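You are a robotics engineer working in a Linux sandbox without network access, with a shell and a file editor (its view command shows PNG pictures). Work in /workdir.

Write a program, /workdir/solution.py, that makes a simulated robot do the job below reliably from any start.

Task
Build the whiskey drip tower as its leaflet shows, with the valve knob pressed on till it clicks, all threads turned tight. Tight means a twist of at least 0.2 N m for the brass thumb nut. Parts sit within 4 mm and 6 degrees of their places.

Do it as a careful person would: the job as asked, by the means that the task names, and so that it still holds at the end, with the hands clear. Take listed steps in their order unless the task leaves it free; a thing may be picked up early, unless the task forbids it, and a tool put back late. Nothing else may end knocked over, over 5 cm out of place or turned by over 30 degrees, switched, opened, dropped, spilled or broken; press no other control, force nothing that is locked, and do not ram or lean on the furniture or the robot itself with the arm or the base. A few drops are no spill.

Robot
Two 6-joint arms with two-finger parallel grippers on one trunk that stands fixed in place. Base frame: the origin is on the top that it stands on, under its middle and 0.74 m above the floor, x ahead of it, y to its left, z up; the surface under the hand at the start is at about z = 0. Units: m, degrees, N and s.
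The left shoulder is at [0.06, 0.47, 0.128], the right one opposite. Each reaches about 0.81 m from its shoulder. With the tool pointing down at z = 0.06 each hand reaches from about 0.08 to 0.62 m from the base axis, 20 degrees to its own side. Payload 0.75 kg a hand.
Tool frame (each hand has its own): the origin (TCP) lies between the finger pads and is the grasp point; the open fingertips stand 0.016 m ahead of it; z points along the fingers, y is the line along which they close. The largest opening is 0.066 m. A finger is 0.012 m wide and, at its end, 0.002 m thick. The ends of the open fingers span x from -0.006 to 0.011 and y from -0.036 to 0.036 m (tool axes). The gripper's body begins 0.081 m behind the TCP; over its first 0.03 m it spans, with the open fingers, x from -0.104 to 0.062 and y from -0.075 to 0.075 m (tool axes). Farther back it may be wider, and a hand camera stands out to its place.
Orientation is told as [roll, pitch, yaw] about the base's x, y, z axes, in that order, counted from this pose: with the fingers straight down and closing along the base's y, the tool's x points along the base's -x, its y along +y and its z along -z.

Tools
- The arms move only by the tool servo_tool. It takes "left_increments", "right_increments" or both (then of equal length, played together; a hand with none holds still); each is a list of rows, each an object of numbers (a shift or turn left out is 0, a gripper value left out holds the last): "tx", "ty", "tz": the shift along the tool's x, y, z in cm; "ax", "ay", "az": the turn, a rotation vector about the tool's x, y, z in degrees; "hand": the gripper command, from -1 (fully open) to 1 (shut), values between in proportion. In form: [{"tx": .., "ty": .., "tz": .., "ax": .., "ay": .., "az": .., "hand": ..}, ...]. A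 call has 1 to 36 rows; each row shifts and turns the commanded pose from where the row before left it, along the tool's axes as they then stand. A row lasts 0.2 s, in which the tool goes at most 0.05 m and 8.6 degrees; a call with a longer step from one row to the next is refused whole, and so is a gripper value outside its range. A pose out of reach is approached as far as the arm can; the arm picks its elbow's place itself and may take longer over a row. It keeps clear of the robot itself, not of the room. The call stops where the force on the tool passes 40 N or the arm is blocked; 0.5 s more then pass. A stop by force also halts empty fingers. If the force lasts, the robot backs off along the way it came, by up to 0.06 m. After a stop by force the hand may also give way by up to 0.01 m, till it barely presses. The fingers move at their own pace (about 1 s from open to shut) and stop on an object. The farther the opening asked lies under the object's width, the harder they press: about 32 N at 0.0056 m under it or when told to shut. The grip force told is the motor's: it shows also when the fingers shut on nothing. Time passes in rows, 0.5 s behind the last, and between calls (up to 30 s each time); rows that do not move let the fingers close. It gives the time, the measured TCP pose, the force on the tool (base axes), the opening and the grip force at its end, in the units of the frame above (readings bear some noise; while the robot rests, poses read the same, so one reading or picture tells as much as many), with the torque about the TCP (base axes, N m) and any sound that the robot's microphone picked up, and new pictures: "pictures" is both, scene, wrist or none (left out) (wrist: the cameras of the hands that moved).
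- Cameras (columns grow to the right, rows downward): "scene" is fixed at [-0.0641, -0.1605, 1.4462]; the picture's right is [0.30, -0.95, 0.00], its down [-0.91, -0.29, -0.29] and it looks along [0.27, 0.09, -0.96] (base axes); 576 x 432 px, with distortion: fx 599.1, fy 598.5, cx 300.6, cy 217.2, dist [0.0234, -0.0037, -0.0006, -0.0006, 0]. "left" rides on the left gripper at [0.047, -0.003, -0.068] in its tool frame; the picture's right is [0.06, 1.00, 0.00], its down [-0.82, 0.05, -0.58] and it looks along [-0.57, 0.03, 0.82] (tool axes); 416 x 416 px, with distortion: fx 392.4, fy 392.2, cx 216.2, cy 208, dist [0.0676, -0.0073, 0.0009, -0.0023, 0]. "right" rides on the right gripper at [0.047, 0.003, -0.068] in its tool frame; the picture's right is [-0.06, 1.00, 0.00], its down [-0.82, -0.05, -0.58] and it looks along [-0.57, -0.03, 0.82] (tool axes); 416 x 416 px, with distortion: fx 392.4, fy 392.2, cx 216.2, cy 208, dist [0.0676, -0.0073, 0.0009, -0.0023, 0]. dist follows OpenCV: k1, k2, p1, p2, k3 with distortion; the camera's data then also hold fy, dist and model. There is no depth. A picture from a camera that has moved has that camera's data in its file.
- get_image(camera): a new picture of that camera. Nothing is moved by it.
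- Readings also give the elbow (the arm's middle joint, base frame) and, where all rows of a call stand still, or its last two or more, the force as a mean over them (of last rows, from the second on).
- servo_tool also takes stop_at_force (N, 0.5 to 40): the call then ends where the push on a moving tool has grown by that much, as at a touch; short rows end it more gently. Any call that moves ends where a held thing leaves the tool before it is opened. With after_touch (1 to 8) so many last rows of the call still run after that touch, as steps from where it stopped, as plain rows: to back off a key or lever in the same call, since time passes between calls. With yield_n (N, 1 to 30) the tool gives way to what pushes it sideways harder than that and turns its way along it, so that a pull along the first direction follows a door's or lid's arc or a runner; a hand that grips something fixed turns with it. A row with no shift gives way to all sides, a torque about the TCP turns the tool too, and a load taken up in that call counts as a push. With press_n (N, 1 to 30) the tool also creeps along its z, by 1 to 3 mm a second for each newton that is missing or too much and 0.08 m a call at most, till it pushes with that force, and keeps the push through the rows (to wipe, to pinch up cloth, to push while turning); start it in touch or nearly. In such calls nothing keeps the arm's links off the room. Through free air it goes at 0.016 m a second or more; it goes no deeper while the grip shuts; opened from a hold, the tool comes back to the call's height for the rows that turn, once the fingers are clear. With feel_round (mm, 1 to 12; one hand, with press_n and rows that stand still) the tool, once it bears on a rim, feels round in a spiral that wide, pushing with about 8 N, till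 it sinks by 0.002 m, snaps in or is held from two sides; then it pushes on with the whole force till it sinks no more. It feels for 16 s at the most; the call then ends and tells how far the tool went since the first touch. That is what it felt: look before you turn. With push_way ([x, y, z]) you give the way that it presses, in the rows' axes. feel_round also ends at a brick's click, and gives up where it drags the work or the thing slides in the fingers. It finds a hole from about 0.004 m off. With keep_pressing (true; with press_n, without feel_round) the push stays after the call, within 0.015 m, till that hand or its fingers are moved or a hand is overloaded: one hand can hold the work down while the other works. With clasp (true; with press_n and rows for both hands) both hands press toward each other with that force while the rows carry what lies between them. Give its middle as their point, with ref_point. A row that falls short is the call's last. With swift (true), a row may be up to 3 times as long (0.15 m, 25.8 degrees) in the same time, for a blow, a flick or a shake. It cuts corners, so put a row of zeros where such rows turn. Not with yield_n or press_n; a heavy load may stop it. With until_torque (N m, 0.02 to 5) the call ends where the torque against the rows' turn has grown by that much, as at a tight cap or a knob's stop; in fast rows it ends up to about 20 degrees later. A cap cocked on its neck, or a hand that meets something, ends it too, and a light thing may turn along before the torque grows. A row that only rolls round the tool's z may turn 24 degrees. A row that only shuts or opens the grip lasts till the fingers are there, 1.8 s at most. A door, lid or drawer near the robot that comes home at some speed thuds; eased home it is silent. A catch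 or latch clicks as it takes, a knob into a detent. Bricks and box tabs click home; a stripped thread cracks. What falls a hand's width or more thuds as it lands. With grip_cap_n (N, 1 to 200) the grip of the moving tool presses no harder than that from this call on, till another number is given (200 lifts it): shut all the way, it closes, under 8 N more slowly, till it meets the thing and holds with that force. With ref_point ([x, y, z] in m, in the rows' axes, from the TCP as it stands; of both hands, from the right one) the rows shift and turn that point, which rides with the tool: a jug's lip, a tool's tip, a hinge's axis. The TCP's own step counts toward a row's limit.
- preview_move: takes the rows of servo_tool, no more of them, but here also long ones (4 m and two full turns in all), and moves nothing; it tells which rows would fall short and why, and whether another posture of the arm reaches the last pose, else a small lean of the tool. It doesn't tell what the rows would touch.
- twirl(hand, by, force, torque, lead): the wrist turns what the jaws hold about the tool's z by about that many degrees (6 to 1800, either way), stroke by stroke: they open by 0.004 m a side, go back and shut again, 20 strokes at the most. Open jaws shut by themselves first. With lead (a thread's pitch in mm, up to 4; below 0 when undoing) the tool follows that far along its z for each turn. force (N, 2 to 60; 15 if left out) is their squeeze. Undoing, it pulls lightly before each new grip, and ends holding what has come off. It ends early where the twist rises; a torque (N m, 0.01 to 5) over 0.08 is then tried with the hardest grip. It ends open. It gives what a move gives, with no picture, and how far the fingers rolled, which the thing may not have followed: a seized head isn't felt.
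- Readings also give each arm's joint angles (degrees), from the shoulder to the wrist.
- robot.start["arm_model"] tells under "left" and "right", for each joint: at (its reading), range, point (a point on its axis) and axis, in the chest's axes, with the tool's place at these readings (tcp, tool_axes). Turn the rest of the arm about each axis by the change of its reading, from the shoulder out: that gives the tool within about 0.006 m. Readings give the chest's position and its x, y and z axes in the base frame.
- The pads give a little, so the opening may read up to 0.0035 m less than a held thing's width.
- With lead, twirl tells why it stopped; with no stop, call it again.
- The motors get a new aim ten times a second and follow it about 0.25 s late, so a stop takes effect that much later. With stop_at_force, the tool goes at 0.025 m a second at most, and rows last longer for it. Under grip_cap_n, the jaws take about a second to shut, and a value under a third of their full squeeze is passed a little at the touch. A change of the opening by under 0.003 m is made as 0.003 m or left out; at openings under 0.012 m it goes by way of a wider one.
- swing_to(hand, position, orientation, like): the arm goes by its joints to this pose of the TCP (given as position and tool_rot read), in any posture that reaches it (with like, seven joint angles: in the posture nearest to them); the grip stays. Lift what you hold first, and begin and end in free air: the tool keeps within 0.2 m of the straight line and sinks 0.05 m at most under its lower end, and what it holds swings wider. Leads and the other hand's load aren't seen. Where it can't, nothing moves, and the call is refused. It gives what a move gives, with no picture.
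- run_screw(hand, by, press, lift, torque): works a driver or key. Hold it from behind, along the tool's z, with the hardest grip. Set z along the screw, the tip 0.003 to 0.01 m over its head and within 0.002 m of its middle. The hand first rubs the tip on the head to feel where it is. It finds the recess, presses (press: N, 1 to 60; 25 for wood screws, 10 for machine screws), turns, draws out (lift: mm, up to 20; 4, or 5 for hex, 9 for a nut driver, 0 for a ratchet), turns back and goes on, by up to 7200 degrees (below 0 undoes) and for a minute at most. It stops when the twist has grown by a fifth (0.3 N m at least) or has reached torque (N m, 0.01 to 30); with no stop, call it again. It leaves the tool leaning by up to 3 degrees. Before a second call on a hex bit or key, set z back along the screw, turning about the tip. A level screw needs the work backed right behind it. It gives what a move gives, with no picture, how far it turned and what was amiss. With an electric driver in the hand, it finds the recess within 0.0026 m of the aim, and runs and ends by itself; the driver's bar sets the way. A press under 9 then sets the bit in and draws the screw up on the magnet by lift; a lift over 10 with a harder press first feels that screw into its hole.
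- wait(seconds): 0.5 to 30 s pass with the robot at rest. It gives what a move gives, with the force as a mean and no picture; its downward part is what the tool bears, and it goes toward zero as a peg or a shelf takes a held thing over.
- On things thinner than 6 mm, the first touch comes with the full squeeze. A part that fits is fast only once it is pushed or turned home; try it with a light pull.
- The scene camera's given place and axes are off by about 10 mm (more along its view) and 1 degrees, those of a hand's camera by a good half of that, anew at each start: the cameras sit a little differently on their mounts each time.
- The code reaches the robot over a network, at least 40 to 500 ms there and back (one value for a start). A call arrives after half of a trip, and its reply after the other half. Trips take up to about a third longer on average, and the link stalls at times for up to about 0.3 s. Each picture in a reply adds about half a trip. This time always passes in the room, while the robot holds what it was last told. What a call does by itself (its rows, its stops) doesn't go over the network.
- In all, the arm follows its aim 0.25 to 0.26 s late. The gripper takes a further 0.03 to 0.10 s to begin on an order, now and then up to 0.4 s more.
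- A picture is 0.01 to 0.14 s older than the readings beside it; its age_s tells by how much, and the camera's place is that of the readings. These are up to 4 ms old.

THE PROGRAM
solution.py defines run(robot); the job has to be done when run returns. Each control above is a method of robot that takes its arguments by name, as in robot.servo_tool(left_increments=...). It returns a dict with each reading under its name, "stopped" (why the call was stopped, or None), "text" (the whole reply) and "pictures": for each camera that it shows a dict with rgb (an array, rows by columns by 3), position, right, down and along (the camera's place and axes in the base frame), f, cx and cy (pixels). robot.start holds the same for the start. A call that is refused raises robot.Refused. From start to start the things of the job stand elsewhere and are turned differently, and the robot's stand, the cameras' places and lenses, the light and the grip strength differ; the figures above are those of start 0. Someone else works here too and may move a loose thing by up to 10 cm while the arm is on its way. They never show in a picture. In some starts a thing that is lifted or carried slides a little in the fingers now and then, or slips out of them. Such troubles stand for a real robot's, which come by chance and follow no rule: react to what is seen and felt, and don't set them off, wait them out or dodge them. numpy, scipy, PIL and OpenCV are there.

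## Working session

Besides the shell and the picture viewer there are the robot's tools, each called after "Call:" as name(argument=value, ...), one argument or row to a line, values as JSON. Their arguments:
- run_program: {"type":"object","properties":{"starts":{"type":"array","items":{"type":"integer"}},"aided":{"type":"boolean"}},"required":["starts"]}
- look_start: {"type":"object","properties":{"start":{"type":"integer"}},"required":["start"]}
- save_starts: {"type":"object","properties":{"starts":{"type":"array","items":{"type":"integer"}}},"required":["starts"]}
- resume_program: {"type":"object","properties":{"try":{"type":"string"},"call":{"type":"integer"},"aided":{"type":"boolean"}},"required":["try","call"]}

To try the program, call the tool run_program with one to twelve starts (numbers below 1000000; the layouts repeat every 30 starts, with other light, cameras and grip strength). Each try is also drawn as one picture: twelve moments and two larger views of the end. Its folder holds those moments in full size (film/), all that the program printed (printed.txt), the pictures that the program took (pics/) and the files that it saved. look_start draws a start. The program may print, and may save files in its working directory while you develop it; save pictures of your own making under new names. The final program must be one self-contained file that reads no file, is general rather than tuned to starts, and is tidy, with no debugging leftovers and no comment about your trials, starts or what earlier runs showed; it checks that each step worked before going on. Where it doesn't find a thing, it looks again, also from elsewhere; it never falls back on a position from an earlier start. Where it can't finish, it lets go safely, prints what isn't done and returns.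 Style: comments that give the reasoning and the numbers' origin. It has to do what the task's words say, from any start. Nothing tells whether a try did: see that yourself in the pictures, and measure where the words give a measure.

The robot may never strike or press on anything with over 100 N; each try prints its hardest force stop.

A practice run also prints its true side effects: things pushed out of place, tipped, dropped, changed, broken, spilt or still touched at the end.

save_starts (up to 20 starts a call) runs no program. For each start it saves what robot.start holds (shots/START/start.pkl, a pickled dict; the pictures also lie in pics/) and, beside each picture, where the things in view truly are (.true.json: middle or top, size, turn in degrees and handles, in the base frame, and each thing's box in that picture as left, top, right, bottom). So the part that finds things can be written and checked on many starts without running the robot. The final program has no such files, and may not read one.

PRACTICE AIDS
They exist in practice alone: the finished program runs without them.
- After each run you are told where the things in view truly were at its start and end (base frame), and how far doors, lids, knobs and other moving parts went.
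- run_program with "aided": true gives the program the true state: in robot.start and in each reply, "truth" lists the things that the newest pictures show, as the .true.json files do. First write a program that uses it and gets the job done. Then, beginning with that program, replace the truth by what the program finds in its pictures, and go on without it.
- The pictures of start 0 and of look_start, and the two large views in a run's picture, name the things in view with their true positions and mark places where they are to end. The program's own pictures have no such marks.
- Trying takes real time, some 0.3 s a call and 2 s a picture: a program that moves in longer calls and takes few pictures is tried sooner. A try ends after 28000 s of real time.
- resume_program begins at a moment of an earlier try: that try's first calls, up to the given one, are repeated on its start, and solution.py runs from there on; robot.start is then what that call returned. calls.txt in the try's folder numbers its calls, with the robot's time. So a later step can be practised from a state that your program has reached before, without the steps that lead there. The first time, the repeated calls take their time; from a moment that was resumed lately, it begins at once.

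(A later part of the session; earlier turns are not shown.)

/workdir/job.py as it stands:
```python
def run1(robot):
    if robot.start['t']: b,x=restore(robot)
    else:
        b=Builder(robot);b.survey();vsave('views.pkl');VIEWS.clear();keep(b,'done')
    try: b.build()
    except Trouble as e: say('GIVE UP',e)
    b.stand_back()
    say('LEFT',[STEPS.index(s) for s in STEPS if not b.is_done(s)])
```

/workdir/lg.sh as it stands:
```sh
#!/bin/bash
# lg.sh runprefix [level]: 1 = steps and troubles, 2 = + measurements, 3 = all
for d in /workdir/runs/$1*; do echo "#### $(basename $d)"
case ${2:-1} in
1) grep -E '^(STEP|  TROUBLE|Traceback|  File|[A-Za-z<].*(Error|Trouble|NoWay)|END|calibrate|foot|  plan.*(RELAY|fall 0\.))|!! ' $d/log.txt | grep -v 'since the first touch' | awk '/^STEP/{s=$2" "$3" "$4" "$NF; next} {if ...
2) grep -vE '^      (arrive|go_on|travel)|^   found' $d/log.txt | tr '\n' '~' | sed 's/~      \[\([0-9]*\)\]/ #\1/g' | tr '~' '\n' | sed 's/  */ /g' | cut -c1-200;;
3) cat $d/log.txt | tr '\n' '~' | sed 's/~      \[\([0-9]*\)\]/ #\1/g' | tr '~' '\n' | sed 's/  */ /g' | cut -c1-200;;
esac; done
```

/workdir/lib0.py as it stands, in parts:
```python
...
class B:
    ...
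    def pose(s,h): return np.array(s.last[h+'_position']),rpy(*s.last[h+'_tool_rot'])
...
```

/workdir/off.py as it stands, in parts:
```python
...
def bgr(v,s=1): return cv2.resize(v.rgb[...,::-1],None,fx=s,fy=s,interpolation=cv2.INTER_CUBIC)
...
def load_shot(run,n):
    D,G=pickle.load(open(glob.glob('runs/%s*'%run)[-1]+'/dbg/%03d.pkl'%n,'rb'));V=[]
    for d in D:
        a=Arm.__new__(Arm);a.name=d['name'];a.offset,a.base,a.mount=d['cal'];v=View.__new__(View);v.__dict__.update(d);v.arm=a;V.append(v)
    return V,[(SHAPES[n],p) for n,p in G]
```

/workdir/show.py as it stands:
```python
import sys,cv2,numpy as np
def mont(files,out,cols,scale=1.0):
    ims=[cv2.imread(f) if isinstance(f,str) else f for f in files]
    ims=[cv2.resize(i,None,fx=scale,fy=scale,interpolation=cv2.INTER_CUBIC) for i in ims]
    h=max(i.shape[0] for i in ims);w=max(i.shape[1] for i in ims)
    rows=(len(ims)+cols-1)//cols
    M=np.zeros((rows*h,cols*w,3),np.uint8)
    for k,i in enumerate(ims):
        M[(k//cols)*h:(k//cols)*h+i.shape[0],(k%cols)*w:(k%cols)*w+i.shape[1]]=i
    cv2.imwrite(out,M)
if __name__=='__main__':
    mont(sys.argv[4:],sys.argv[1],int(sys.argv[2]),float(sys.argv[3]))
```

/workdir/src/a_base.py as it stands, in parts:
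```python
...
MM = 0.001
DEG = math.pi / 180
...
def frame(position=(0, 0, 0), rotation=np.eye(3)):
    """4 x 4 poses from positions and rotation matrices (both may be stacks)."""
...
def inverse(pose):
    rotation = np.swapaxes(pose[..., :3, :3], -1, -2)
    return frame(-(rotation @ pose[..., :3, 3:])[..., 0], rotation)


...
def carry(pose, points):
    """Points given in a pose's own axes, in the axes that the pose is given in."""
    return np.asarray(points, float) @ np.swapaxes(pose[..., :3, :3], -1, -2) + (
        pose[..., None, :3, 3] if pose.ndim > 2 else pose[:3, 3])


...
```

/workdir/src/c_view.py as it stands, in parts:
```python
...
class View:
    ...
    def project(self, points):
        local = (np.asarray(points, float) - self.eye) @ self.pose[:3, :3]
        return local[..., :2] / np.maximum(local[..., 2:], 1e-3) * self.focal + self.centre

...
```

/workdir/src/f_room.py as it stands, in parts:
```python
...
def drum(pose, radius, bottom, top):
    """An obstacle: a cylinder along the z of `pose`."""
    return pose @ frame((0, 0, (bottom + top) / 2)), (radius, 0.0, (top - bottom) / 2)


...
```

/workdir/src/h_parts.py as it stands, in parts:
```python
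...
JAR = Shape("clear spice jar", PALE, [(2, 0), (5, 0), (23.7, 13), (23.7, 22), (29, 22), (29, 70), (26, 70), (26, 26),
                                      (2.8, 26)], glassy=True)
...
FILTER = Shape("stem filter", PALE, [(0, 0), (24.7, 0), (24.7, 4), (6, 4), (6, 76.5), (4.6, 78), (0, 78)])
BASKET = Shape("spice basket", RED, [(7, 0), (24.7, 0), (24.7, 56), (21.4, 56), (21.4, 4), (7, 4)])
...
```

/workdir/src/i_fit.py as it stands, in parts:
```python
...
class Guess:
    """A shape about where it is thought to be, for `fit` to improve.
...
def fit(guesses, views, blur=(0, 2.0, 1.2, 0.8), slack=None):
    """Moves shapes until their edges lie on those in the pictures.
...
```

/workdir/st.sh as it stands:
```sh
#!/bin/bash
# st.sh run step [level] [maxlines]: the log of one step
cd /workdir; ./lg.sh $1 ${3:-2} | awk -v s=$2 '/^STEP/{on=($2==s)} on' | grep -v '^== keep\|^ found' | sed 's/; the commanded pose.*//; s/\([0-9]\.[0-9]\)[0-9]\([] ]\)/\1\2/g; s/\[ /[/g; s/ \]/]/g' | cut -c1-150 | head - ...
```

View /workdir/v/a.png

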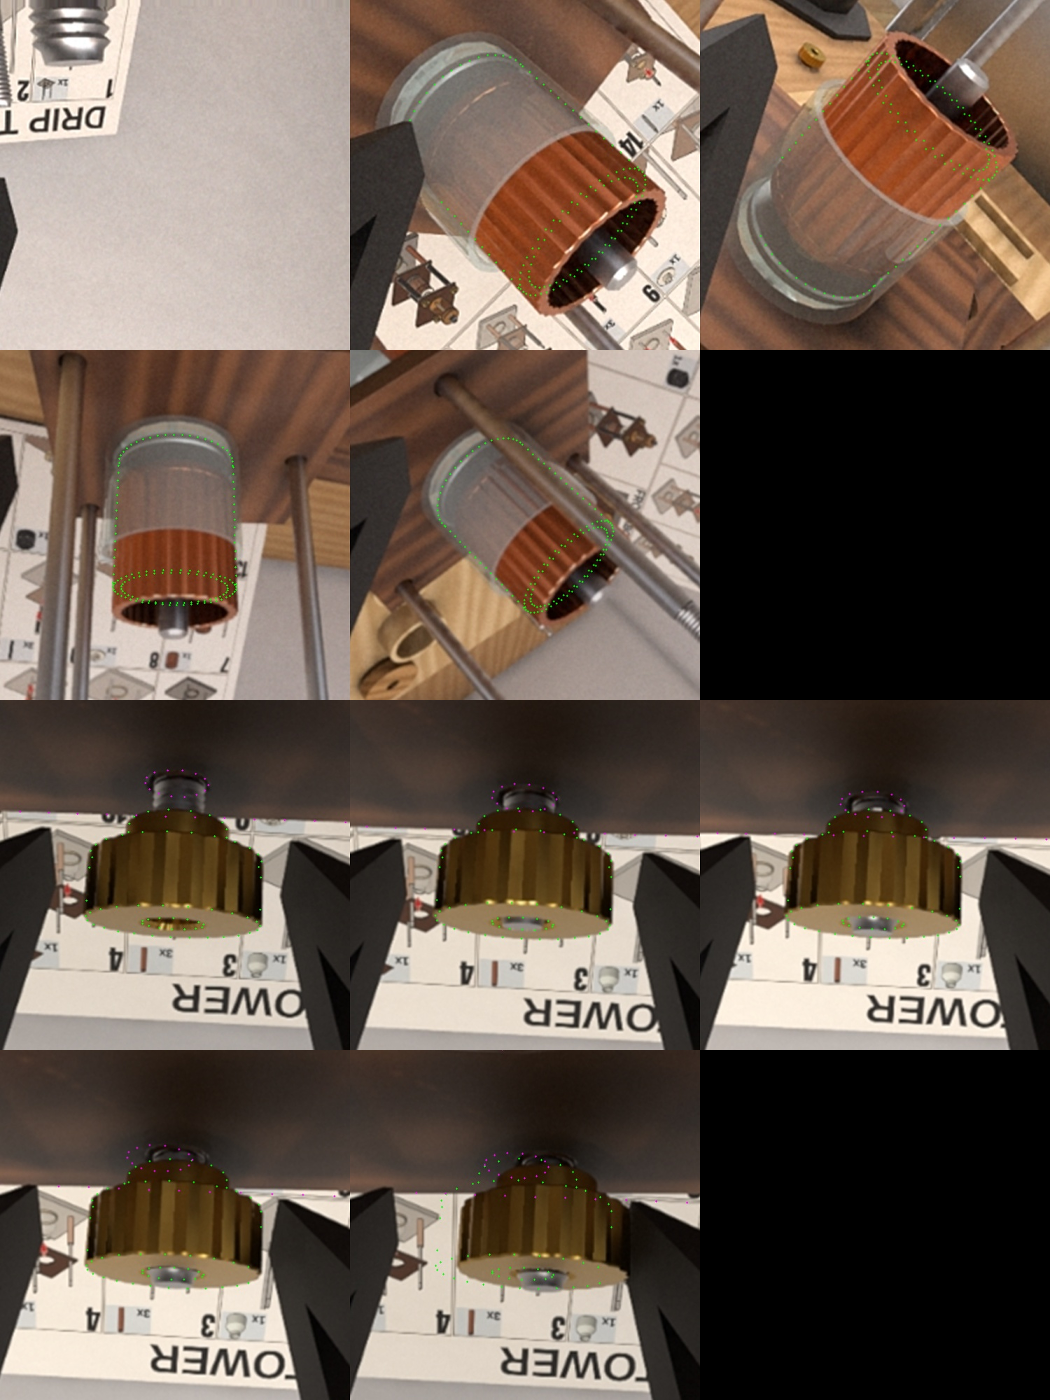

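```bash
cd /workdir && cat > t33.py <<'E'
from off import *
def show(n,g,ref): print('  ',n,'pos',carry(inverse(ref),g.pose[:3,3])/MM,'tilt',g.pose[:2,2]/DEG,'score %.2f'%g.score)
ims=[]
for n in (43,44,45,46):
    V,G=load_shot('041_start101',n);V=V[-2:];p=G[0][1];ref=frame((*p[:2,3],0))
    gs=[Guess(BASKET,ref@frame((0,0,.131)),2*MM,2*DEG),Guess(JAR,ref@frame((0,0,.092)),2*MM,2*DEG),Guess(FILTER,ref@frame((0,0,.118)),2*MM,2*DEG,hiding=[drum(ref,.0247,.131,.18)])]
    fit(gs,V,slack=[0,MM]);print(n)
    for g in gs: show(g.shape.name,g,ref)
    if n<45:
        for v in fit.views: ims.append(cv2.getRectSubPix(bgr(v,3),(700,700),tuple(map(float,3*v.project(carry(ref,(0,0,.155)))))))
cv2.imwrite('v/a.png',np.vstack([np.hstack(ims[:2]),np.hstack(ims[2:])]))
E
python3 t33.py; for r in 96 102 104 105 106 108 109 110 111 112 113; do echo -n "$r: "; ./st.sh 041_start$r 7 3 400 | awk '/measure/{on=1} on' | grep -E 'go_on|gate|rub|lowered|inspect' | sed 's/ F \[.* \([-0-9.]*\)\]/ Fz\1/; s/ #.*//' | tr '\n' ';' | cut -c1-420; echo; done
```

```text
43
   spice basket pos [  1.23  -0.05 130.7 ] tilt [0.04 0.03] score 0.62
   clear spice jar pos [ 0.72 -1.03 92.04] tilt [-0.22 -0.11] score 0.44
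   stem filter pos [  2.02   0.3  118.25] tilt [-0.34 -0.74] score 0.77
44
   spice basket pos [  0.33   0.44 131.28] tilt [ 2.74 -0.36] score 0.64
   clear spice jar pos [ 5.89 -2.7  95.26] tilt [-3.18  1.47] score 0.39
   stem filter pos [  0.16  -0.24 115.83] tilt [1.81 0.23] score 0.59
45
   spice basket pos [ -0.13   0.42 130.98] tilt [ 2.61 -0.71] score 0.62
   clear spice jar pos [ 1.6  -1.66 93.81] tilt [-0.53  0.27] score 0.38
   stem filter pos [ -0.61  -0.75 116.01] tilt [1.87 0.35] score 0.59
46
   spice basket pos [ -0.61   0.42 131.19] tilt [ 2.96 -0.42] score 0.64
   clear spice jar pos [ 1.28 -1.11 93.41] tilt [ 0.03 -0.04] score 0.39
   stem filter pos [ -0.6   -0.53 116.21] tilt [1.81 0.44] score 0.56
96:  go_on [0.2 0.7 0.6] Fz2.2; go_on [0.6 0.8 0.5] Fz2.2; go_on [0.8 1.0 0.2] Fz1.7; go_on [-0.5 1.6 -0.7] Fz1.8; lowered to 3.0; inspect [-0.8 -0.2 0.2] tilt 0.2 score 0.7;

102:  go_on [0.5 0.0 -1.3] Fz-0.4; go_on [-1.8 -0.7 -6.7] Fz10.6; gate 40.0 missed, height 39.7; go_on [-2.2 -1.9 -6.4] Fz10.4; rub [-1.6 1.8 -0.0] Fz-0.9; go_on [-1.9 1.0 0.2] Fz1.4; go_on [-1.3 1.7 0.1] Fz1.4; lowered to 2.1; inspect [0. 0. 0.] tilt 0.0 score 0.0; inspect [-0.8 -1.3 -0.6] tilt 1.4 score 0.5;

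104:  go_on [-0. 0.1 -0.8] Fz1.1; go_on [-1.3 -1.3 -6.7] Fz4.4; gate 40.0 missed, height 39.8; go_on [-0.0 -0.5 0.1] Fz1.7; go_on [-0.6 -0.1 0.5] Fz1.4; go_on [-0.8 0.3 0.7] Fz1.9; lowered to 1.8; inspect [0. 0. 0.] tilt 0.0 score 0.0; inspect [0.4 -1.0 0.2] tilt 1.2 score 0.5;

105:  go_on [0.9 -0.8 0.4] Fz2.3; go_on [0.8 -0.8 -0.8] Fz0.9; go_on [0.8 -0.7 -0.0] Fz1.3; go_on [0.2 -1.1 -0.4] Fz1.7; lowered to 2.3; inspect [0. 0. 0.] tilt 0.0 score 0.0; inspect [1.8 1.4 -0.4] tilt 1.4 score 0.6;

106:  go_on [0.7 0.3 -0.3] Fz2.5; go_on [0.9 -0.3 0.2] Fz1.6; go_on [-0.1 -0.9 -0.5] Fz2.3; go_on [-0.6 -0.8 -0.3] Fz0.7; lowered to 1.8; inspect [-0.0 -0.2 -0.2] tilt 0.2 score 0.7;

108:  go_on [-1.5 0.2 -2.8] Fz2.8; go_on [-0.0 -0.9 -7.0] Fz4.7; gate 40.0 missed, height 40.0; go_on [-0.2 -1.2 -6.8] Fz6.4; rub [-0.1 0.0 0.8] Fz-1.4; go_on [-0.3 -0.0 1.4] Fz1.3; go_on [-0.2 -0.5 1.5] Fz0.1; lowered to 1.9; inspect [0. 0. 0.] tilt 0.0 score 0.0; inspect [1.5 0.4 -0.4] tilt 0.8 score 0.6;

109:  go_on [-0.5 -0.0 -0.1] Fz2.6; go_on [0.1 -0.6 -4.0] Fz1.5; gate 40.0 missed, height 37.1; go_on [-0.2 -0.7 -0.3] Fz1.4; go_on [-0.5 -0.5 0.6] Fz1.1; go_on [-0.7 -0.3 -0.6] Fz1.4; lowered to 3.4; inspect [0.1 0.4 0.4] tilt 0.2 score 0.7;

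110:  go_on [-1.6 -0.5 -6.6] Fz5.3; gate 74.0 missed, height 73.6; go_on [-1.7 -0.2 -6.6] Fz7.; rub [-0.1 0.1 -6.6] Fz2.4; gate 74.0 missed, height 73.7; go_on [-2.0 0.6 -6.6] Fz3.7; rub [-1.4 -0.4 -6.6] Fz2.8; gate 74.0 missed, height 73.6; go_on [-2.2 -0.1 -6.5] Fz4.7; rub [-0.4 0.0 -6.6] Fz1.4; gate 74.0 missed, height 73.6; go_on [-0.6 -0.4 -6.5] Fz6.3; gate 74.0 missed, height 73.5; go_on [-1.5 -1.3 -6.6] Fz4.6; rub 

111:  go_on [-0.2 0.1 0.6] Fz2.1; go_on [-0.3 -0.0 0.4] Fz1.3; go_on [-0.4 0.6 0.4] Fz1.; go_on [-0.5 0.3 0.7] Fz1.3; lowered to 1.7; inspect [-0.3 0.4 1.4] tilt 0.2 score 0.7;

112:  go_on [-0.1 0.6 0.1] Fz1.5; go_on [0.5 -0.3 -7.2] Fz5.1; gate 40.0 missed, height 40.2; go_on [0.2 -0.8 -6.8] Fz5.3; rub [0.1 -1.7 -6.6] Fz5.4; gate 40.0 missed, height 39.6; go_on [-1.1 -0.9 -6.7] Fz6.2; rub [-0.0 -2.0 -6.2] Fz6.1; gate 40.0 missed, height 39.2; go_on [-0.3 -1.1 -7.4] Fz6.2; rub [0.0 -2.2 -7.0] Fz6.3; gate 40.0 missed, height 40.0; go_on [1.9 -0.8 -7.1] Fz6.5; rub [0.5 -1.8 -6.9] Fz6.3; gate 40.0 m

113:  go_on [0.6 -0.0 -0.6] Fz0.5; go_on [-0.0 -0.8 0.6] Fz1.6; go_on [0.4 -1.3 -0.2] Fz1.3; go_on [0.3 -1.3 0.2] Fz1.4; lowered to 1.4; inspect [0. 0. 0.] tilt 0.0 score 0.0; inspect [0.5 1.0 -0.5] tilt 1.2 score 0.6;
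```

View /workdir/v/a.png

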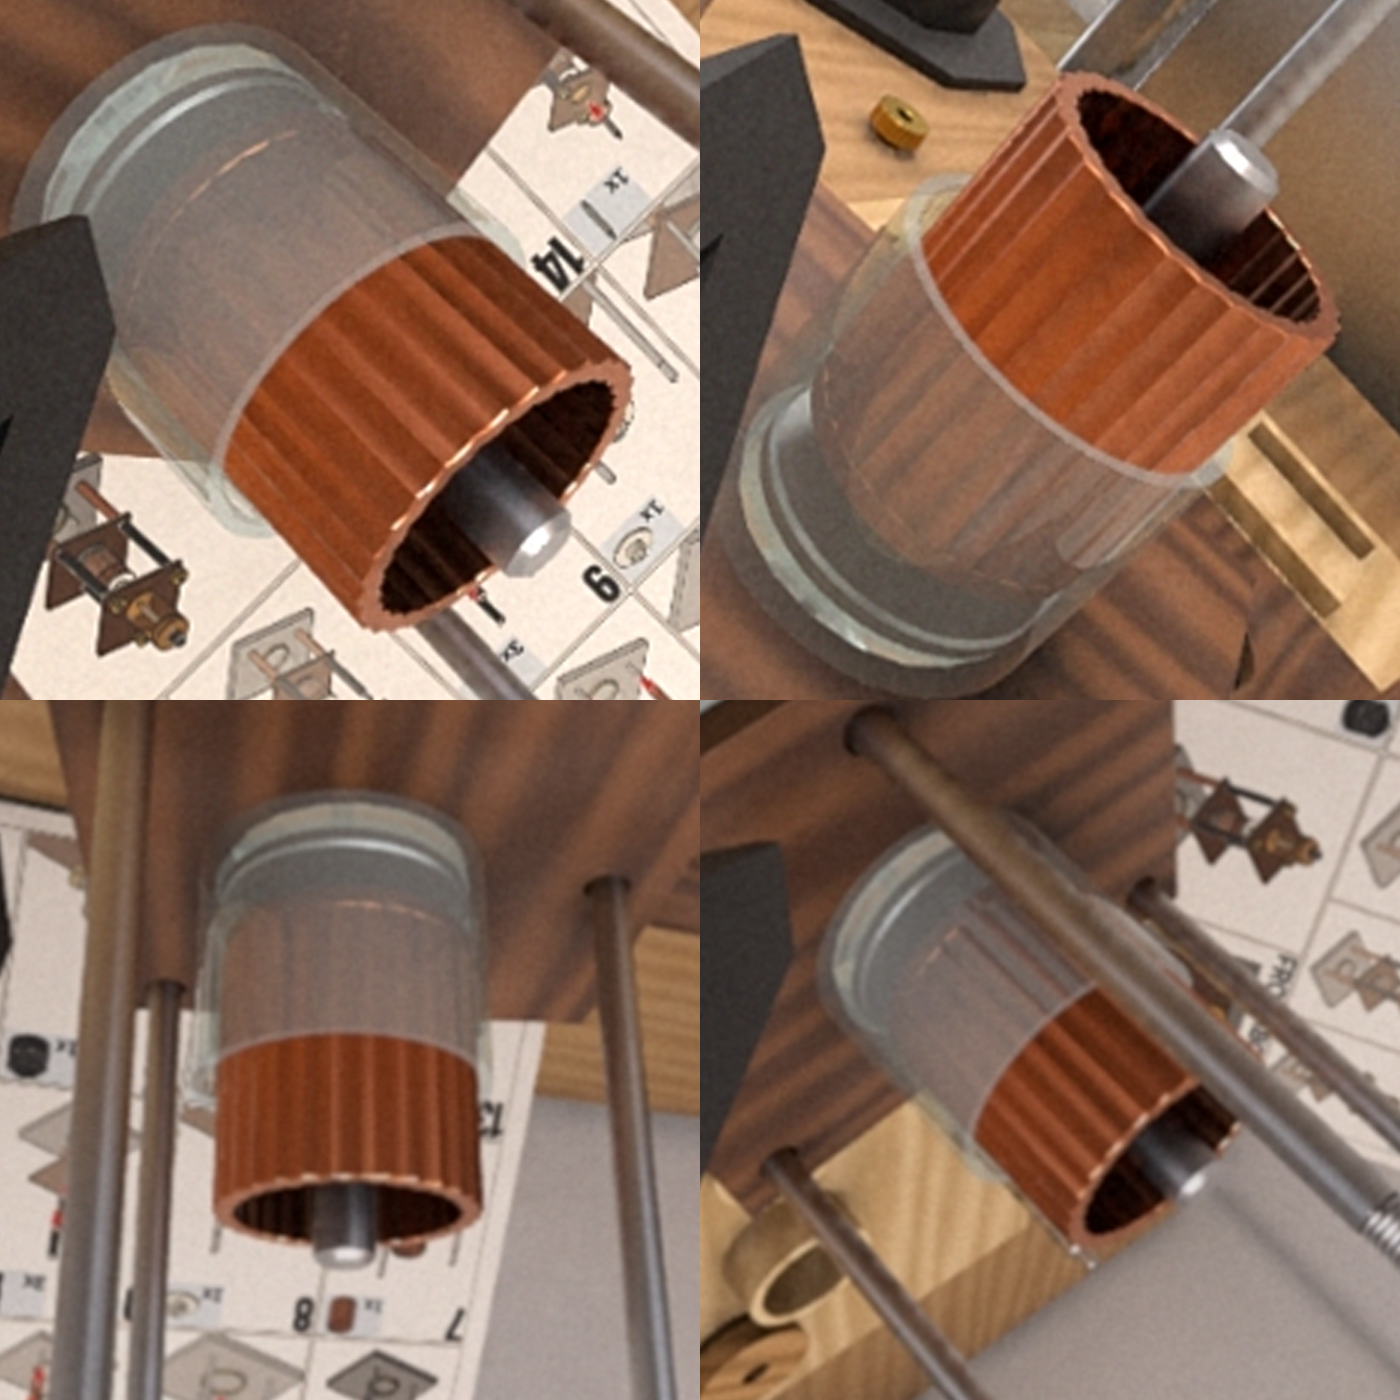

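```bash
cd /workdir && for r in 110 112; do echo "## $r"; ./st.sh 041_start$r 7 3 400 | grep -v 'refit\|STEP' | sed 's/ F \[.* \([-0-9.]*\)\]/ Fz\1/; s/^ //; s/missed, height/X/' | tr '\n' ';' | sed 's/;measure/\nmeasure/g; s/\(gate[^;]*\);/\1\n/g; s/arrive/a/g; s/edge/e/g' | cut -c1-330; echo; done; echo; grep -c 'gate .* missed' runs/041_*/log.txt | tr '\n' ' '; echo; for d in runs/041_*; do awk -v r=${d##*start} '/^STEP/{s=$2} /gate .* missed/{c[s":"$2]++} END{printf "%s ",r; for(k in c) printf "%s×%d ",k,c[k]; print ""}' $d/log.txt; done
```

```text
## 110
plan basket right lean -72 w 49.4 cost 2.0 fall 0.007 from [326.8 -179.3 8.2] ;a [0.9 0.9 4.5];a [0.3 -0.1 0.2];go_on [0.1 -0.3 -0.5] Fz1.7;gripped 48.0 31.6 [0.4 1.4 -0.1];in hand [1.1 0.2 -1.1] [0.0 0.1 -0.1] score 0.7 0.7 0 #38;a [-2.3 1.9 3.3];a [0.1 -1.6 -1.3];a [-0.2 -0.1 -0.9]
measure: load-entry [1.9 -0.6 12.8] tilt [0.2 -0.1] seat moved [-1.5 0.5 -0.3] scores 0.9 0.5 [41, -100, -20] #39;a [0.3 -0.3 -0.8];go_on [-1.6 -0.5 -6.6] Fz5.3;gate 74.0 X 73.6
a [-0.3 1.7 6.6];a [0.1 -0.8 1.7];a [-0.6 0.8 -0.3];a [-0.7 -0.8 0.3];go_on [-1.7 -0.2 -6.6] Fz7.;rub [-0.1 0.1 -6.6] Fz2.4;gate 74.0 X 73.7
a [0.6 0.6 -0.0];a [1.6 0.5 0.7];a [-0.3 -0.1 -1.2];go_on [-2.0 0.6 -6.6] Fz3.7;rub [-1.4 -0.4 -6.6] Fz2.8;gate 74.0 X 73.6
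a [1.0 1.6 2.1];a [0.7 0.4 0.2];a [-0.4 -0.6 1.1];a [-0.2 0.0 -0.3];go_on [-2.2 -0.1 -6.5] Fz4.7;rub [-0.4 0.0 -6.6] Fz1.4;gate 74.0 X 73.6
in hand [0.1 0.0 -0.2] [0.0 0.0 -0.0] score 0.7 0.7 0 #40;a [-1.0 -0.8 -2.6]
measure: load-entry [3.3 -0.0 14.5] tilt [0.2 -0.4] seat moved [-2.0 0.6 -0.4] scores 0.8 0.6 [41, -100, -20] #41;a [0.5 -0.0 1.5];go_on [-0.6 -0.4 -6.5] Fz6.3;gate 74.0 X 73.5
a [1.3 0.0 4.5];a [-1.0 2.0 2.7];a [0.0 -0.3 1.0];go_on [-1.5 -1.3 -6.6] Fz4.6;rub [0.1 -2.1 -6.6] Fz1.6;gate 74.0 X 73.7
a [0.2 1.0 4.3];a [0.7 1.1 1.6];a [0.4 -1.0 -0.4];a [-0.1 -0.2 -0.6];go_on [-1.9 0.0 -6.5] Fz5.7;rub [0.7 0.2 1.0] Fz-1.9;e [1.6 -0.9 -0.8] Fz0.6;e [0.8 -0.3 0.4] Fz2.1;e [-0.1 1.1 0.5] Fz1.5;e [0.1 0.3 -1.0] Fz0.9;go_on [-0.1 -0.5 -6.3] Fz4.3;gate 40.0 X 39.4
e [0.4 0. -0.5] Fz0.8;go_on [-0.5 -0.6 -6.2] Fz5.4;rub [-0.8 -0.8 -6.2] Fz1.6;gate 40.0 X 39.3
e [-0.2 1.2 -0.2] Fz1.8;e [-1.2 0.1 0.5] Fz1.7;e [-0.8 0.4 -1.0] Fz1.4;e [-0.7 -0.0 0.1] Fz1.9;go_on [-0.6 -0.2 -6.2] Fz5.7;rub [-0.6 -2.2 -6.3] Fz1.5;gate 40.0 X 39.3
e [0.4 0.1 -0.2] Fz1.6;go_on [-0.1 -0.1 -6.7] Fz6.4;rub [-0.4 0.2 -6.4] Fz1.;gate 40.0 X 39.4
e [1.5 0.1 -0.2] Fz1.6;e [1.1 -0.0 -0.2] Fz1.;e [0.5 -0.4 0.6] Fz2.8;e [0.4 -0.6 -0.3] Fz1.;go_on [-1.0 -0.1 -6.4] Fz4.1;rub [-0.6 2.4 -4.8] Fz-0.9;gate 40.0 X 37.9
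e [-1.8 1.8 -0.5] Fz0.6;e [-0.9 0.3 0.1] Fz1.2;e [-0.8 1.1 0.2] Fz0.8;e [-0.3 -0.1 0.3] Fz1.5;go_on [0.4 0.2 1.3] Fz1.2;go_on [-0.3 0.6 1.6] Fz2.3;go_on [-0.3 0.8 1.4] Fz1.7;lowered to 2.2;inspect [0. 0. 0.] tilt 0.0 score 0.0 #42;inspect [0.5 -0.3 -0.5] tilt 0.9 score 0.6 #43;

## 112
plan basket right lean -24 w 49.4 cost 1.2 fall 0.007 from [383.6 -148.1 7.6] ;a [-0.9 0.5 1.4];a [-1.4 1.4 1.5];a [0.8 -0.6 -0.2];a [1.2 -0.5 -0.0];go_on [0.3 0.0 0.2] Fz1.8;gripped 47.7 33.1 [-0.5 0.5 -0.8];in hand [0.4 0.0 -1.0] [0.1 0.4 -0.0] score 0.7 0.7 0 #41;a [0.4 -0.4 2.0]
measure: load-entry [0.3 -0.7 9.2] tilt [-0.3 0.5] seat moved [-0.3 1.0 0.5] scores 0.8 0.6 [120, -40, -140] #42;a [0.3 -1.4 -0.7];a [-0.2 0.4 -0.1];go_on [-0.1 0.6 0.1] Fz1.5;e [0.1 0.0 -0.9] Fz0.5;go_on [0.5 -0.3 -7.2] Fz5.1;gate 40.0 X 40.2
e [-0.1 -0.8 -1.6] Fz1.9;e [0.7 -0.5 0.2] Fz2.3;e [0.8 -0.3 1.2] Fz1.1;e [0.0 -0.7 -1.8] Fz1.3;go_on [0.2 -0.8 -6.8] Fz5.3;rub [0.1 -1.7 -6.6] Fz5.4;gate 40.0 X 39.6
e [-0.5 0.0 -0.1] Fz1.6;e [-1.2 0.2 -0.5] Fz1.8;e [-0.7 0.1 1.0] Fz1.4;e [-0.6 -0.4 -1.3] Fz2.2;go_on [-1.1 -0.9 -6.7] Fz6.2;rub [-0.0 -2.0 -6.2] Fz6.1;gate 40.0 X 39.2
e [-0.3 -0.1 -0.6] Fz1.3;go_on [-0.3 -1.1 -7.4] Fz6.2;rub [0.0 -2.2 -7.0] Fz6.3;gate 40.0 X 40.0
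e [0.2 0.1 -0.3] Fz0.4;go_on [1.9 -0.8 -7.1] Fz6.5;rub [0.5 -1.8 -6.9] Fz6.3;gate 40.0 X 39.9
e [-0.0 -0.2 -2.2] Fz1.1;e [0.0 -0.7 2.7] Fz1.8;e [-0.3 0.3 0.4] Fz1.5;go_on [-0.1 0.0 -0.1] Fz0.6;go_on [-0.5 1.0 4.0] Fz1.7;go_on [-1.3 -0.0 1.9] Fz0.7;lowered to 4.1;inspect [0.3 0.3 -0.4] tilt 0.0 score 0.8 #43;


runs/041_start101/log.txt:2 runs/041_start102/log.txt:1 runs/041_start104/log.txt:7 runs/041_start105/log.txt:2 runs/041_start106/log.txt:5 runs/041_start108/log.txt:2 runs/041_start109/log.txt:4 runs/041_start110/log.txt:12 runs/041_start111/log.txt:8 runs/041_start112/log.txt:5 runs/041_start113/log.txt:1 runs/041_start96/log.txt:2 
101 4:123.5×1 4:144.0×1 
102 7:40.0×1 
104 2:232.0×1 8:18.0×4 7:40.0×1 5:8.5×1 
105 10:13.0×2 
106 8:18.0×5 
108 7:40.0×1 5:8.5×1 
109 13:13.0×1 12:28.0×1 1:232.0×1 7:40.0×1 
110 7:74.0×6 12:7.5×1 7:40.0×5 
111 3:117.4×8 
112 7:40.0×5 
113 13:13.0×1 
96 8:18.0×1 12:7.5×1 
```

```bash
cd /workdir; cat > cs.sh <<'E'
#!/bin/bash
# cs.sh run step [width]: one step's whole log, packed
cd /workdir; ./st.sh $1 $2 3 2000 | sed 's/ F \[.* \([-0-9.]*\)\]/ Fz\1/; s/^ //; s/missed, height/X/; s/^arrive/a/; s/^edge/e/; s/^go_on/g/; s/ *$//' | tr '\n' ';' | sed 's/;\(measure\|STEP\|plan\|TROUBLE\|nut \)/\n\1/g; s/\(gate[^;]*\);/\1\n/g' | cut -c1-${3:-330}; echo
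E
chmod +x cs.sh; ./cs.sh 041_start111 3 420; ./cs.sh 041_start112 5 500; ./cs.sh 041_start105 10 400;  ./cs.sh 041_start104 5 300
```

```text
STEP 3 short copper spacer t=497
plan spacer left lean 50 w 16.0 cost 1.1 fall 0.0 from [278.3 276.0 7.7];refit [-0.1 -1.0 -0.7] z 7.0 tilt 0.4 score 0.7 0.8 #16;refit [0.3 1.1 1.3] z 8.4 tilt 0.1 score 0.8 0.7 #17;a [-0.2 -0.5 1.4];a [0.8 -0.2 -0.5];g [0.7 -0.3 0.1] Fz2.5;gripped 14.4 33.0 [-0.4 0.6 -1.0];in hand [-0.1 -0.0 0.9] [-0.3 0.0 -0.3] score 0.7 0.7 0 #18;a [0.1 5.3 10.4];a [-1.0 0.4 0.2]
measure: load-entry [0.5 -0.2 12.0] tilt [-0.3 0.2] seat moved [0.2 -0.0 -0.0] scores 0.8 0.7 [-45, 80, 160] #19;a [-0.3 -0.1 -0.1];g [-0.2 -1.0 0.7] Fz2.6;e [-0.2 -0.5 -0.4] Fz2.3;e [0.0 -0.0 0.5] Fz2.1;g [0.3 0.1 1.0] Fz1.4;g [0.4 0.3 1.6] Fz2.1;g [0.2 0.5 0.7] Fz2.3;g [-0.5 0.0 -0.4] Fz0.6;g [-0.6 0.3 -0.9] Fz2.3;g [-0.9 0.4 -0.9] Fz1.8;g [-0.7 0.4 -1.1] Fz1.6;g [-0.9 1.2 -8.7] Fz15.1;g [-3.2 3.7 -25.6] Fz27.2;in 
e [-0.5 -0.1 1.0] Fz1.7;e [-0.3 -0.4 0.5] Fz2.;e [-0.6 -0.1 -1.6] Fz1.7;e [-0.5 -0.2 0.4] Fz2.4;g [-0.9 0.5 -5.9] Fz13.;rub [-0.8 0.0 -6.3] Fz4.4;gate 117.4 X 116.8
e [-0.0 -0.1 -0.7] Fz2.8;g [-0.1 0.5 -5.8] Fz12.2;rub [-0.8 0.6 -6.3] Fz5.7;gate 117.4 X 116.8
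e [-2.2 -0.2 0.7] Fz2.3;e [-1.5 -0.6 -0.0] Fz2.3;e [-1.7 -0.5 1.5] Fz2.4;e [-1.7 -0.6 1.6] Fz3.;g [-2.1 0.4 -5.9] Fz12.4;rub [-2.3 0.2 -6.6] Fz2.6;gate 117.4 X 117.1
e [-1.1 -0.2 0.9] Fz2.4;e [-1.1 -0.8 0.4] Fz3.1;e [-0.5 -0.4 -0.2] Fz3.3;e [-1.2 -0.5 -2.1] Fz2.8;g [-1.6 0.8 -6.1] Fz13.6;rub [-1.6 -0.0 -6.4] Fz4.2;gate 117.4 X 116.9
e [-0.1 -1.6 -0.8] Fz4.6;e [0. -1.4 -1.1] Fz5.2;e [0.1 -0.4 -0.2] Fz4.8;g [-0.3 -0.7 -5.5] Fz15.6;rub [-0.7 -0.8 -6.0] Fz5.4;gate 117.4 X 116.4
e [-1.2 -1.5 0.1] Fz4.4;e [-1.4 -1.1 1.9] Fz5.;e [-1.0 -0.6 0.4] Fz4.8;e [-1.2 -1.0 0.9] Fz4.;g [-2.0 -0.4 -5.9] Fz14.3;rub [-2.2 -0.6 -6.0] Fz7.4;gate 117.4 X 116.5
e [0.1 0.6 0.6] Fz4.2;e [-0.3 0.4 -0.9] Fz3.5;e [-0.1 0.5 0.1] Fz2.6;e [0.1 0.7 3.0] Fz2.3;g [-0.2 1.1 -5.6] Fz10.6;rub [-0.3 1.3 -6.1] Fz2.8;gate 117.4 X 116.6
in hand [-0.5 0.0 0.6] [0.3 -0.1 0.3] score 0.7 0.7 0 #22;a [2.6 2.2 4.3];a [-0.0 -1.7 0.3];a [0.0 -0.5 -0.1]
measure: load-entry [-1.4 -0.2 12.4] tilt [0.1 0.0] seat moved [1.1 0.3 -0.4] scores 0.8 0.7 [-47, 80, 160] #23;a [-0.1 0.6 -0.7];g [-0.1 0. -1.6] Fz2.;e [-0.6 0.1 -2.5] Fz2.1;e [-1.0 -0.5 1.3] Fz2.2;e [0.3 -0.2 1.5] Fz2.8;e [-0.0 -0.0 0.6] Fz2.5;g [-0.3 0.4 -1.5] Fz2.6;g [-0.0 0.2 0.6] Fz2.;g [-0.3 0.2 -0.2] Fz1.6;g [-1. 0.4 0.1] Fz2.;g [-0.7 0.2 -2.9] Fz4.6;g [-0.6 0.2 -3.4] Fz4.9;g [-0.3 0.1 -1.6] Fz2.2;g [-1.5 0.

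STEP 5 clear spice jar t=741
plan jar right lean -80 w 58.0 cost 2.1 fall 0.0 from [305.4 -411.6 7.9];refit [0.5 -1.0 -0.2] z 7.7 tilt 0.3 score 0.5 0.5 #27;refit [-0.2 0.2 0.4] z 8.1 tilt 0.3 score 0.4 0.3 #28;a [0.5 0.6 0.0];a [-0.6 0.9 -0.3];g [-0.3 1.1 1.5] Fz1.3;gripped 57.0 32.7 [0.4 -1.2 -1.5];travel right 4 0.006;in hand [0.1 0. -0.3] [-0.1 0.0 0.8] score 0.4 0.4 0 #29;a [-0.7 -0.6 -1.1]
measure: load-entry [1.2 2.1 13.4] tilt [0.1 -0.4] seat moved [-0.3 -0.9 -0.4] scores 0.5 0.8 [52, -60, -140] #30;a [1.3 -0.3 0.6];a [-0.9 -0.0 -0.3];a [-0.3 -0.2 0.1];g [-0.0 -1.6 -0.5] Fz1.2;press [-0.1 0.0 -2.1] Fz6.2;lowered to 0.1;inspect [0. 0. 0.] tilt 0.0 score 0.0 #31;inspect [0. 0. 0.] tilt 0.0 score 0.0 #32
TROUBLE the clear spice jar is not on its seat
STEP 5 clear spice jar t=835;travel right 2 0.011;tower [0.0 -0.1 0.] yaw -0.0 1722;inspect [0.0 0.6 0.5] tilt 0.5 score 0.5 #33;

STEP 10 long black spacer t=1647
plan spacer left lean 50 w 16.0 cost 0.5 fall 0.0 from [325.2 251.0 7.7];refit [0.1 -1.5 -1.7] z 6.0 tilt 0.2 score 0.8 0.8 #90;refit [-0.6 1.1 0.9] z 6.9 tilt 0.0 score 0.8 0.8 #91;a [0.4 -0.6 2.4];a [0.2 0.7 0.4];a [0.5 -0.2 1.4];a [0.3 0.5 0.3];g [-0.1 0.9 0.0] Fz0.8;gripped 14.6 33.0 [0.7 -0.7 -0.6];in hand [0.2 0.1 0.6] [0.0 -0.0 0.0] score 0.7 0.7 0 #92;a [-3.2 1.7 4.0];a [-0.3 -0.6 -0.2]
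measure: load-entry [0.3 0.9 13.0] tilt [0.0 -0.2] seat moved [-0.2 0.2 -0.5] scores 0.8 0.7 [-31, 20, 120] #93;a [0.5 0.4 0.7];g [0.1 1.2 -0.5] Fz3.6;e [0.1 0.6 -0.0] Fz2.1;e [-1.0 0.0 -0.3] Fz1.4;e [-0.5 0.3 0.3] Fz1.9;e [-0.1 0.5 0.4] Fz1.8;g [0.1 -0.4 -0.4] Fz2.8;g [0.4 -0.3 -0.1] Fz1.4;g [-0.1 0.3 -3.4] Fz1.3;g [-0.2 -0.1 -2.0] Fz1.7;g [-0.4 0.1 -0.8] Fz1.6;g [-0.5 0.1 -1.4] Fz1.9;g [-0.1 0.2
e [-0.3 -0.3 0.2] Fz2.;g [-1.5 1.1 -5.6] Fz10.7;rub [-1.9 1.5 -5.6] Fz3.4;gate 13.0 X 11.7
e [-0.4 -0.3 -0.4] Fz3.7;e [-0. -0.6 1.8] Fz1.1;e [-0.1 -0.8 -0.9] Fz1.9;e [-0.7 -0.9 -0.2] Fz4.2;g [-1.5 0.7 -4.9] Fz11.1;rub [-1.3 -0.3 1.8] Fz-0.6;press [0.3 -0.2 -1.5] Fz7.7;in hand [-1.2 -0.2 -1.] [-0.0 -0.3 -0.0] score 0.6 0.6 0 #95;

STEP 5 clear spice jar t=961
plan jar right lean -72 w 58.0 cost 2.4 fall 0.0 from [419.9 -473.4 -0.8];refit [0.9 -0.8 -0.1] z -0.9 tilt 0.2 score 0.5 0.5 #28;refit [-0.9 0.7 1.2] z 0.3 tilt 0.2 score 0.4 0.2 #29;MOVED
TROUBLE no free way for the right arm
STEP 5 clear spice jar t=980;tower [-0.0 0.0 0.] yaw -0.0 1989
plan jar right lean -16 w 58.0 cost 2.8 fall 0.0 from [419.7 -473.9 -1.1];refit [0.7 0.1 -0.0] z -1.1 tilt 0.5 score 0.7 0.7 #30;refit [-0.5 -0.3 1.1] z 0.0 tilt 0.5 score 0.6 0.6 #31;a [0.8 -0.0 1.3];a [-0.2 -0.0 -0.5];g [-0.4 -0.3 0.2] Fz2.4;gripped 56.6 33.2 [0.1 0.1 -0.9];travel right 3 0.011;in
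measure: load-entry [-1.0 -0.8 8.5] tilt [0.2 0.2] seat moved [0.9 0.1 0.1] scores 0.5 0.6 [26, -60, -140] #33;a [-1.7 -0.1 -3.3];a [1.3 -0.0 -0.0];a [0.3 -0.4 -0.5];g [-1.0 -0.3 -6.7] Fz4.;gate 8.5 X 8.3
a [-1.4 1.3 0.7];a [0.6 -0.7 0.2];a [0.0 0.1 0.1];g [-0.8 0.4 -7.7] Fz4.5;rub [-0.1 0.4 1.0] Fz1.;press [-0.1 -0.1 -0.2] Fz4.3;lowered to 0.3;inspect [0.1 -0.8 0.0] tilt 0.0 score 0.7 #34;
```

```bash
cd /workdir; ls; wc -l src/*.py dev.py job.py; free -m; nproc
```

```text
__pycache__
at.sh
ba1.py
cal1.pkl
cal9.pkl
chk.py
ck.py
cs.sh
dbg.sh
dev.py
e1.py
e10.py
e11.py
e12.py
e13.py
e14.py
e15.py
e16.py
e17.py
e2.py
e3.py
e4.py
e5.py
e6.py
e7.py
e8.py
e9.py
ed.py
fake.py
fake2.py
fit1.py
fit2.py
geo.py
job.py
kin.py
last.sh
lg.sh
lib0.py
lib1.py
log.txt
mk.sh
off.py
p1.py
p2.py
p3.py
pics
pv.py
runs
sec.py
shots
show.py
solution.py
src
src_bak1
src_bak2
src_bak3
src_bak4
src_bak5
st.sh
start0
t1.py
t10.py
t11.py
t12.py
t13.py
t14.py
t15.py
t16.py
t17.py
t18.py
t19.py
t2.py
t20.py
t21.py
t22.py
t23.py
t3.py
t30.py
t31.py
t32.py
t33.py
t4.py
t5.py
t6.py
t7.py
t8.py
t9.py
tab.py
v
   124 src/a_base.py
   297 src/b_arm.py
   121 src/c_view.py
   100 src/d_cal.py
   231 src/f_room.py
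   133 src/g_shape.py
    39 src/h_parts.py
   111 src/i_fit.py
   222 src/j_find.py
   238 src/k_survey.py
   233 src/m_plan.py
   339 src/n_act.py
   133 src/o_turn.py
   215 src/p_job.py
    66 dev.py
     8 job.py
  2610 total
               total        used        free      shared  buff/cache   available
Mem:            3984         308        3728          13         145        3676
Swap:              0           0           0
2
```

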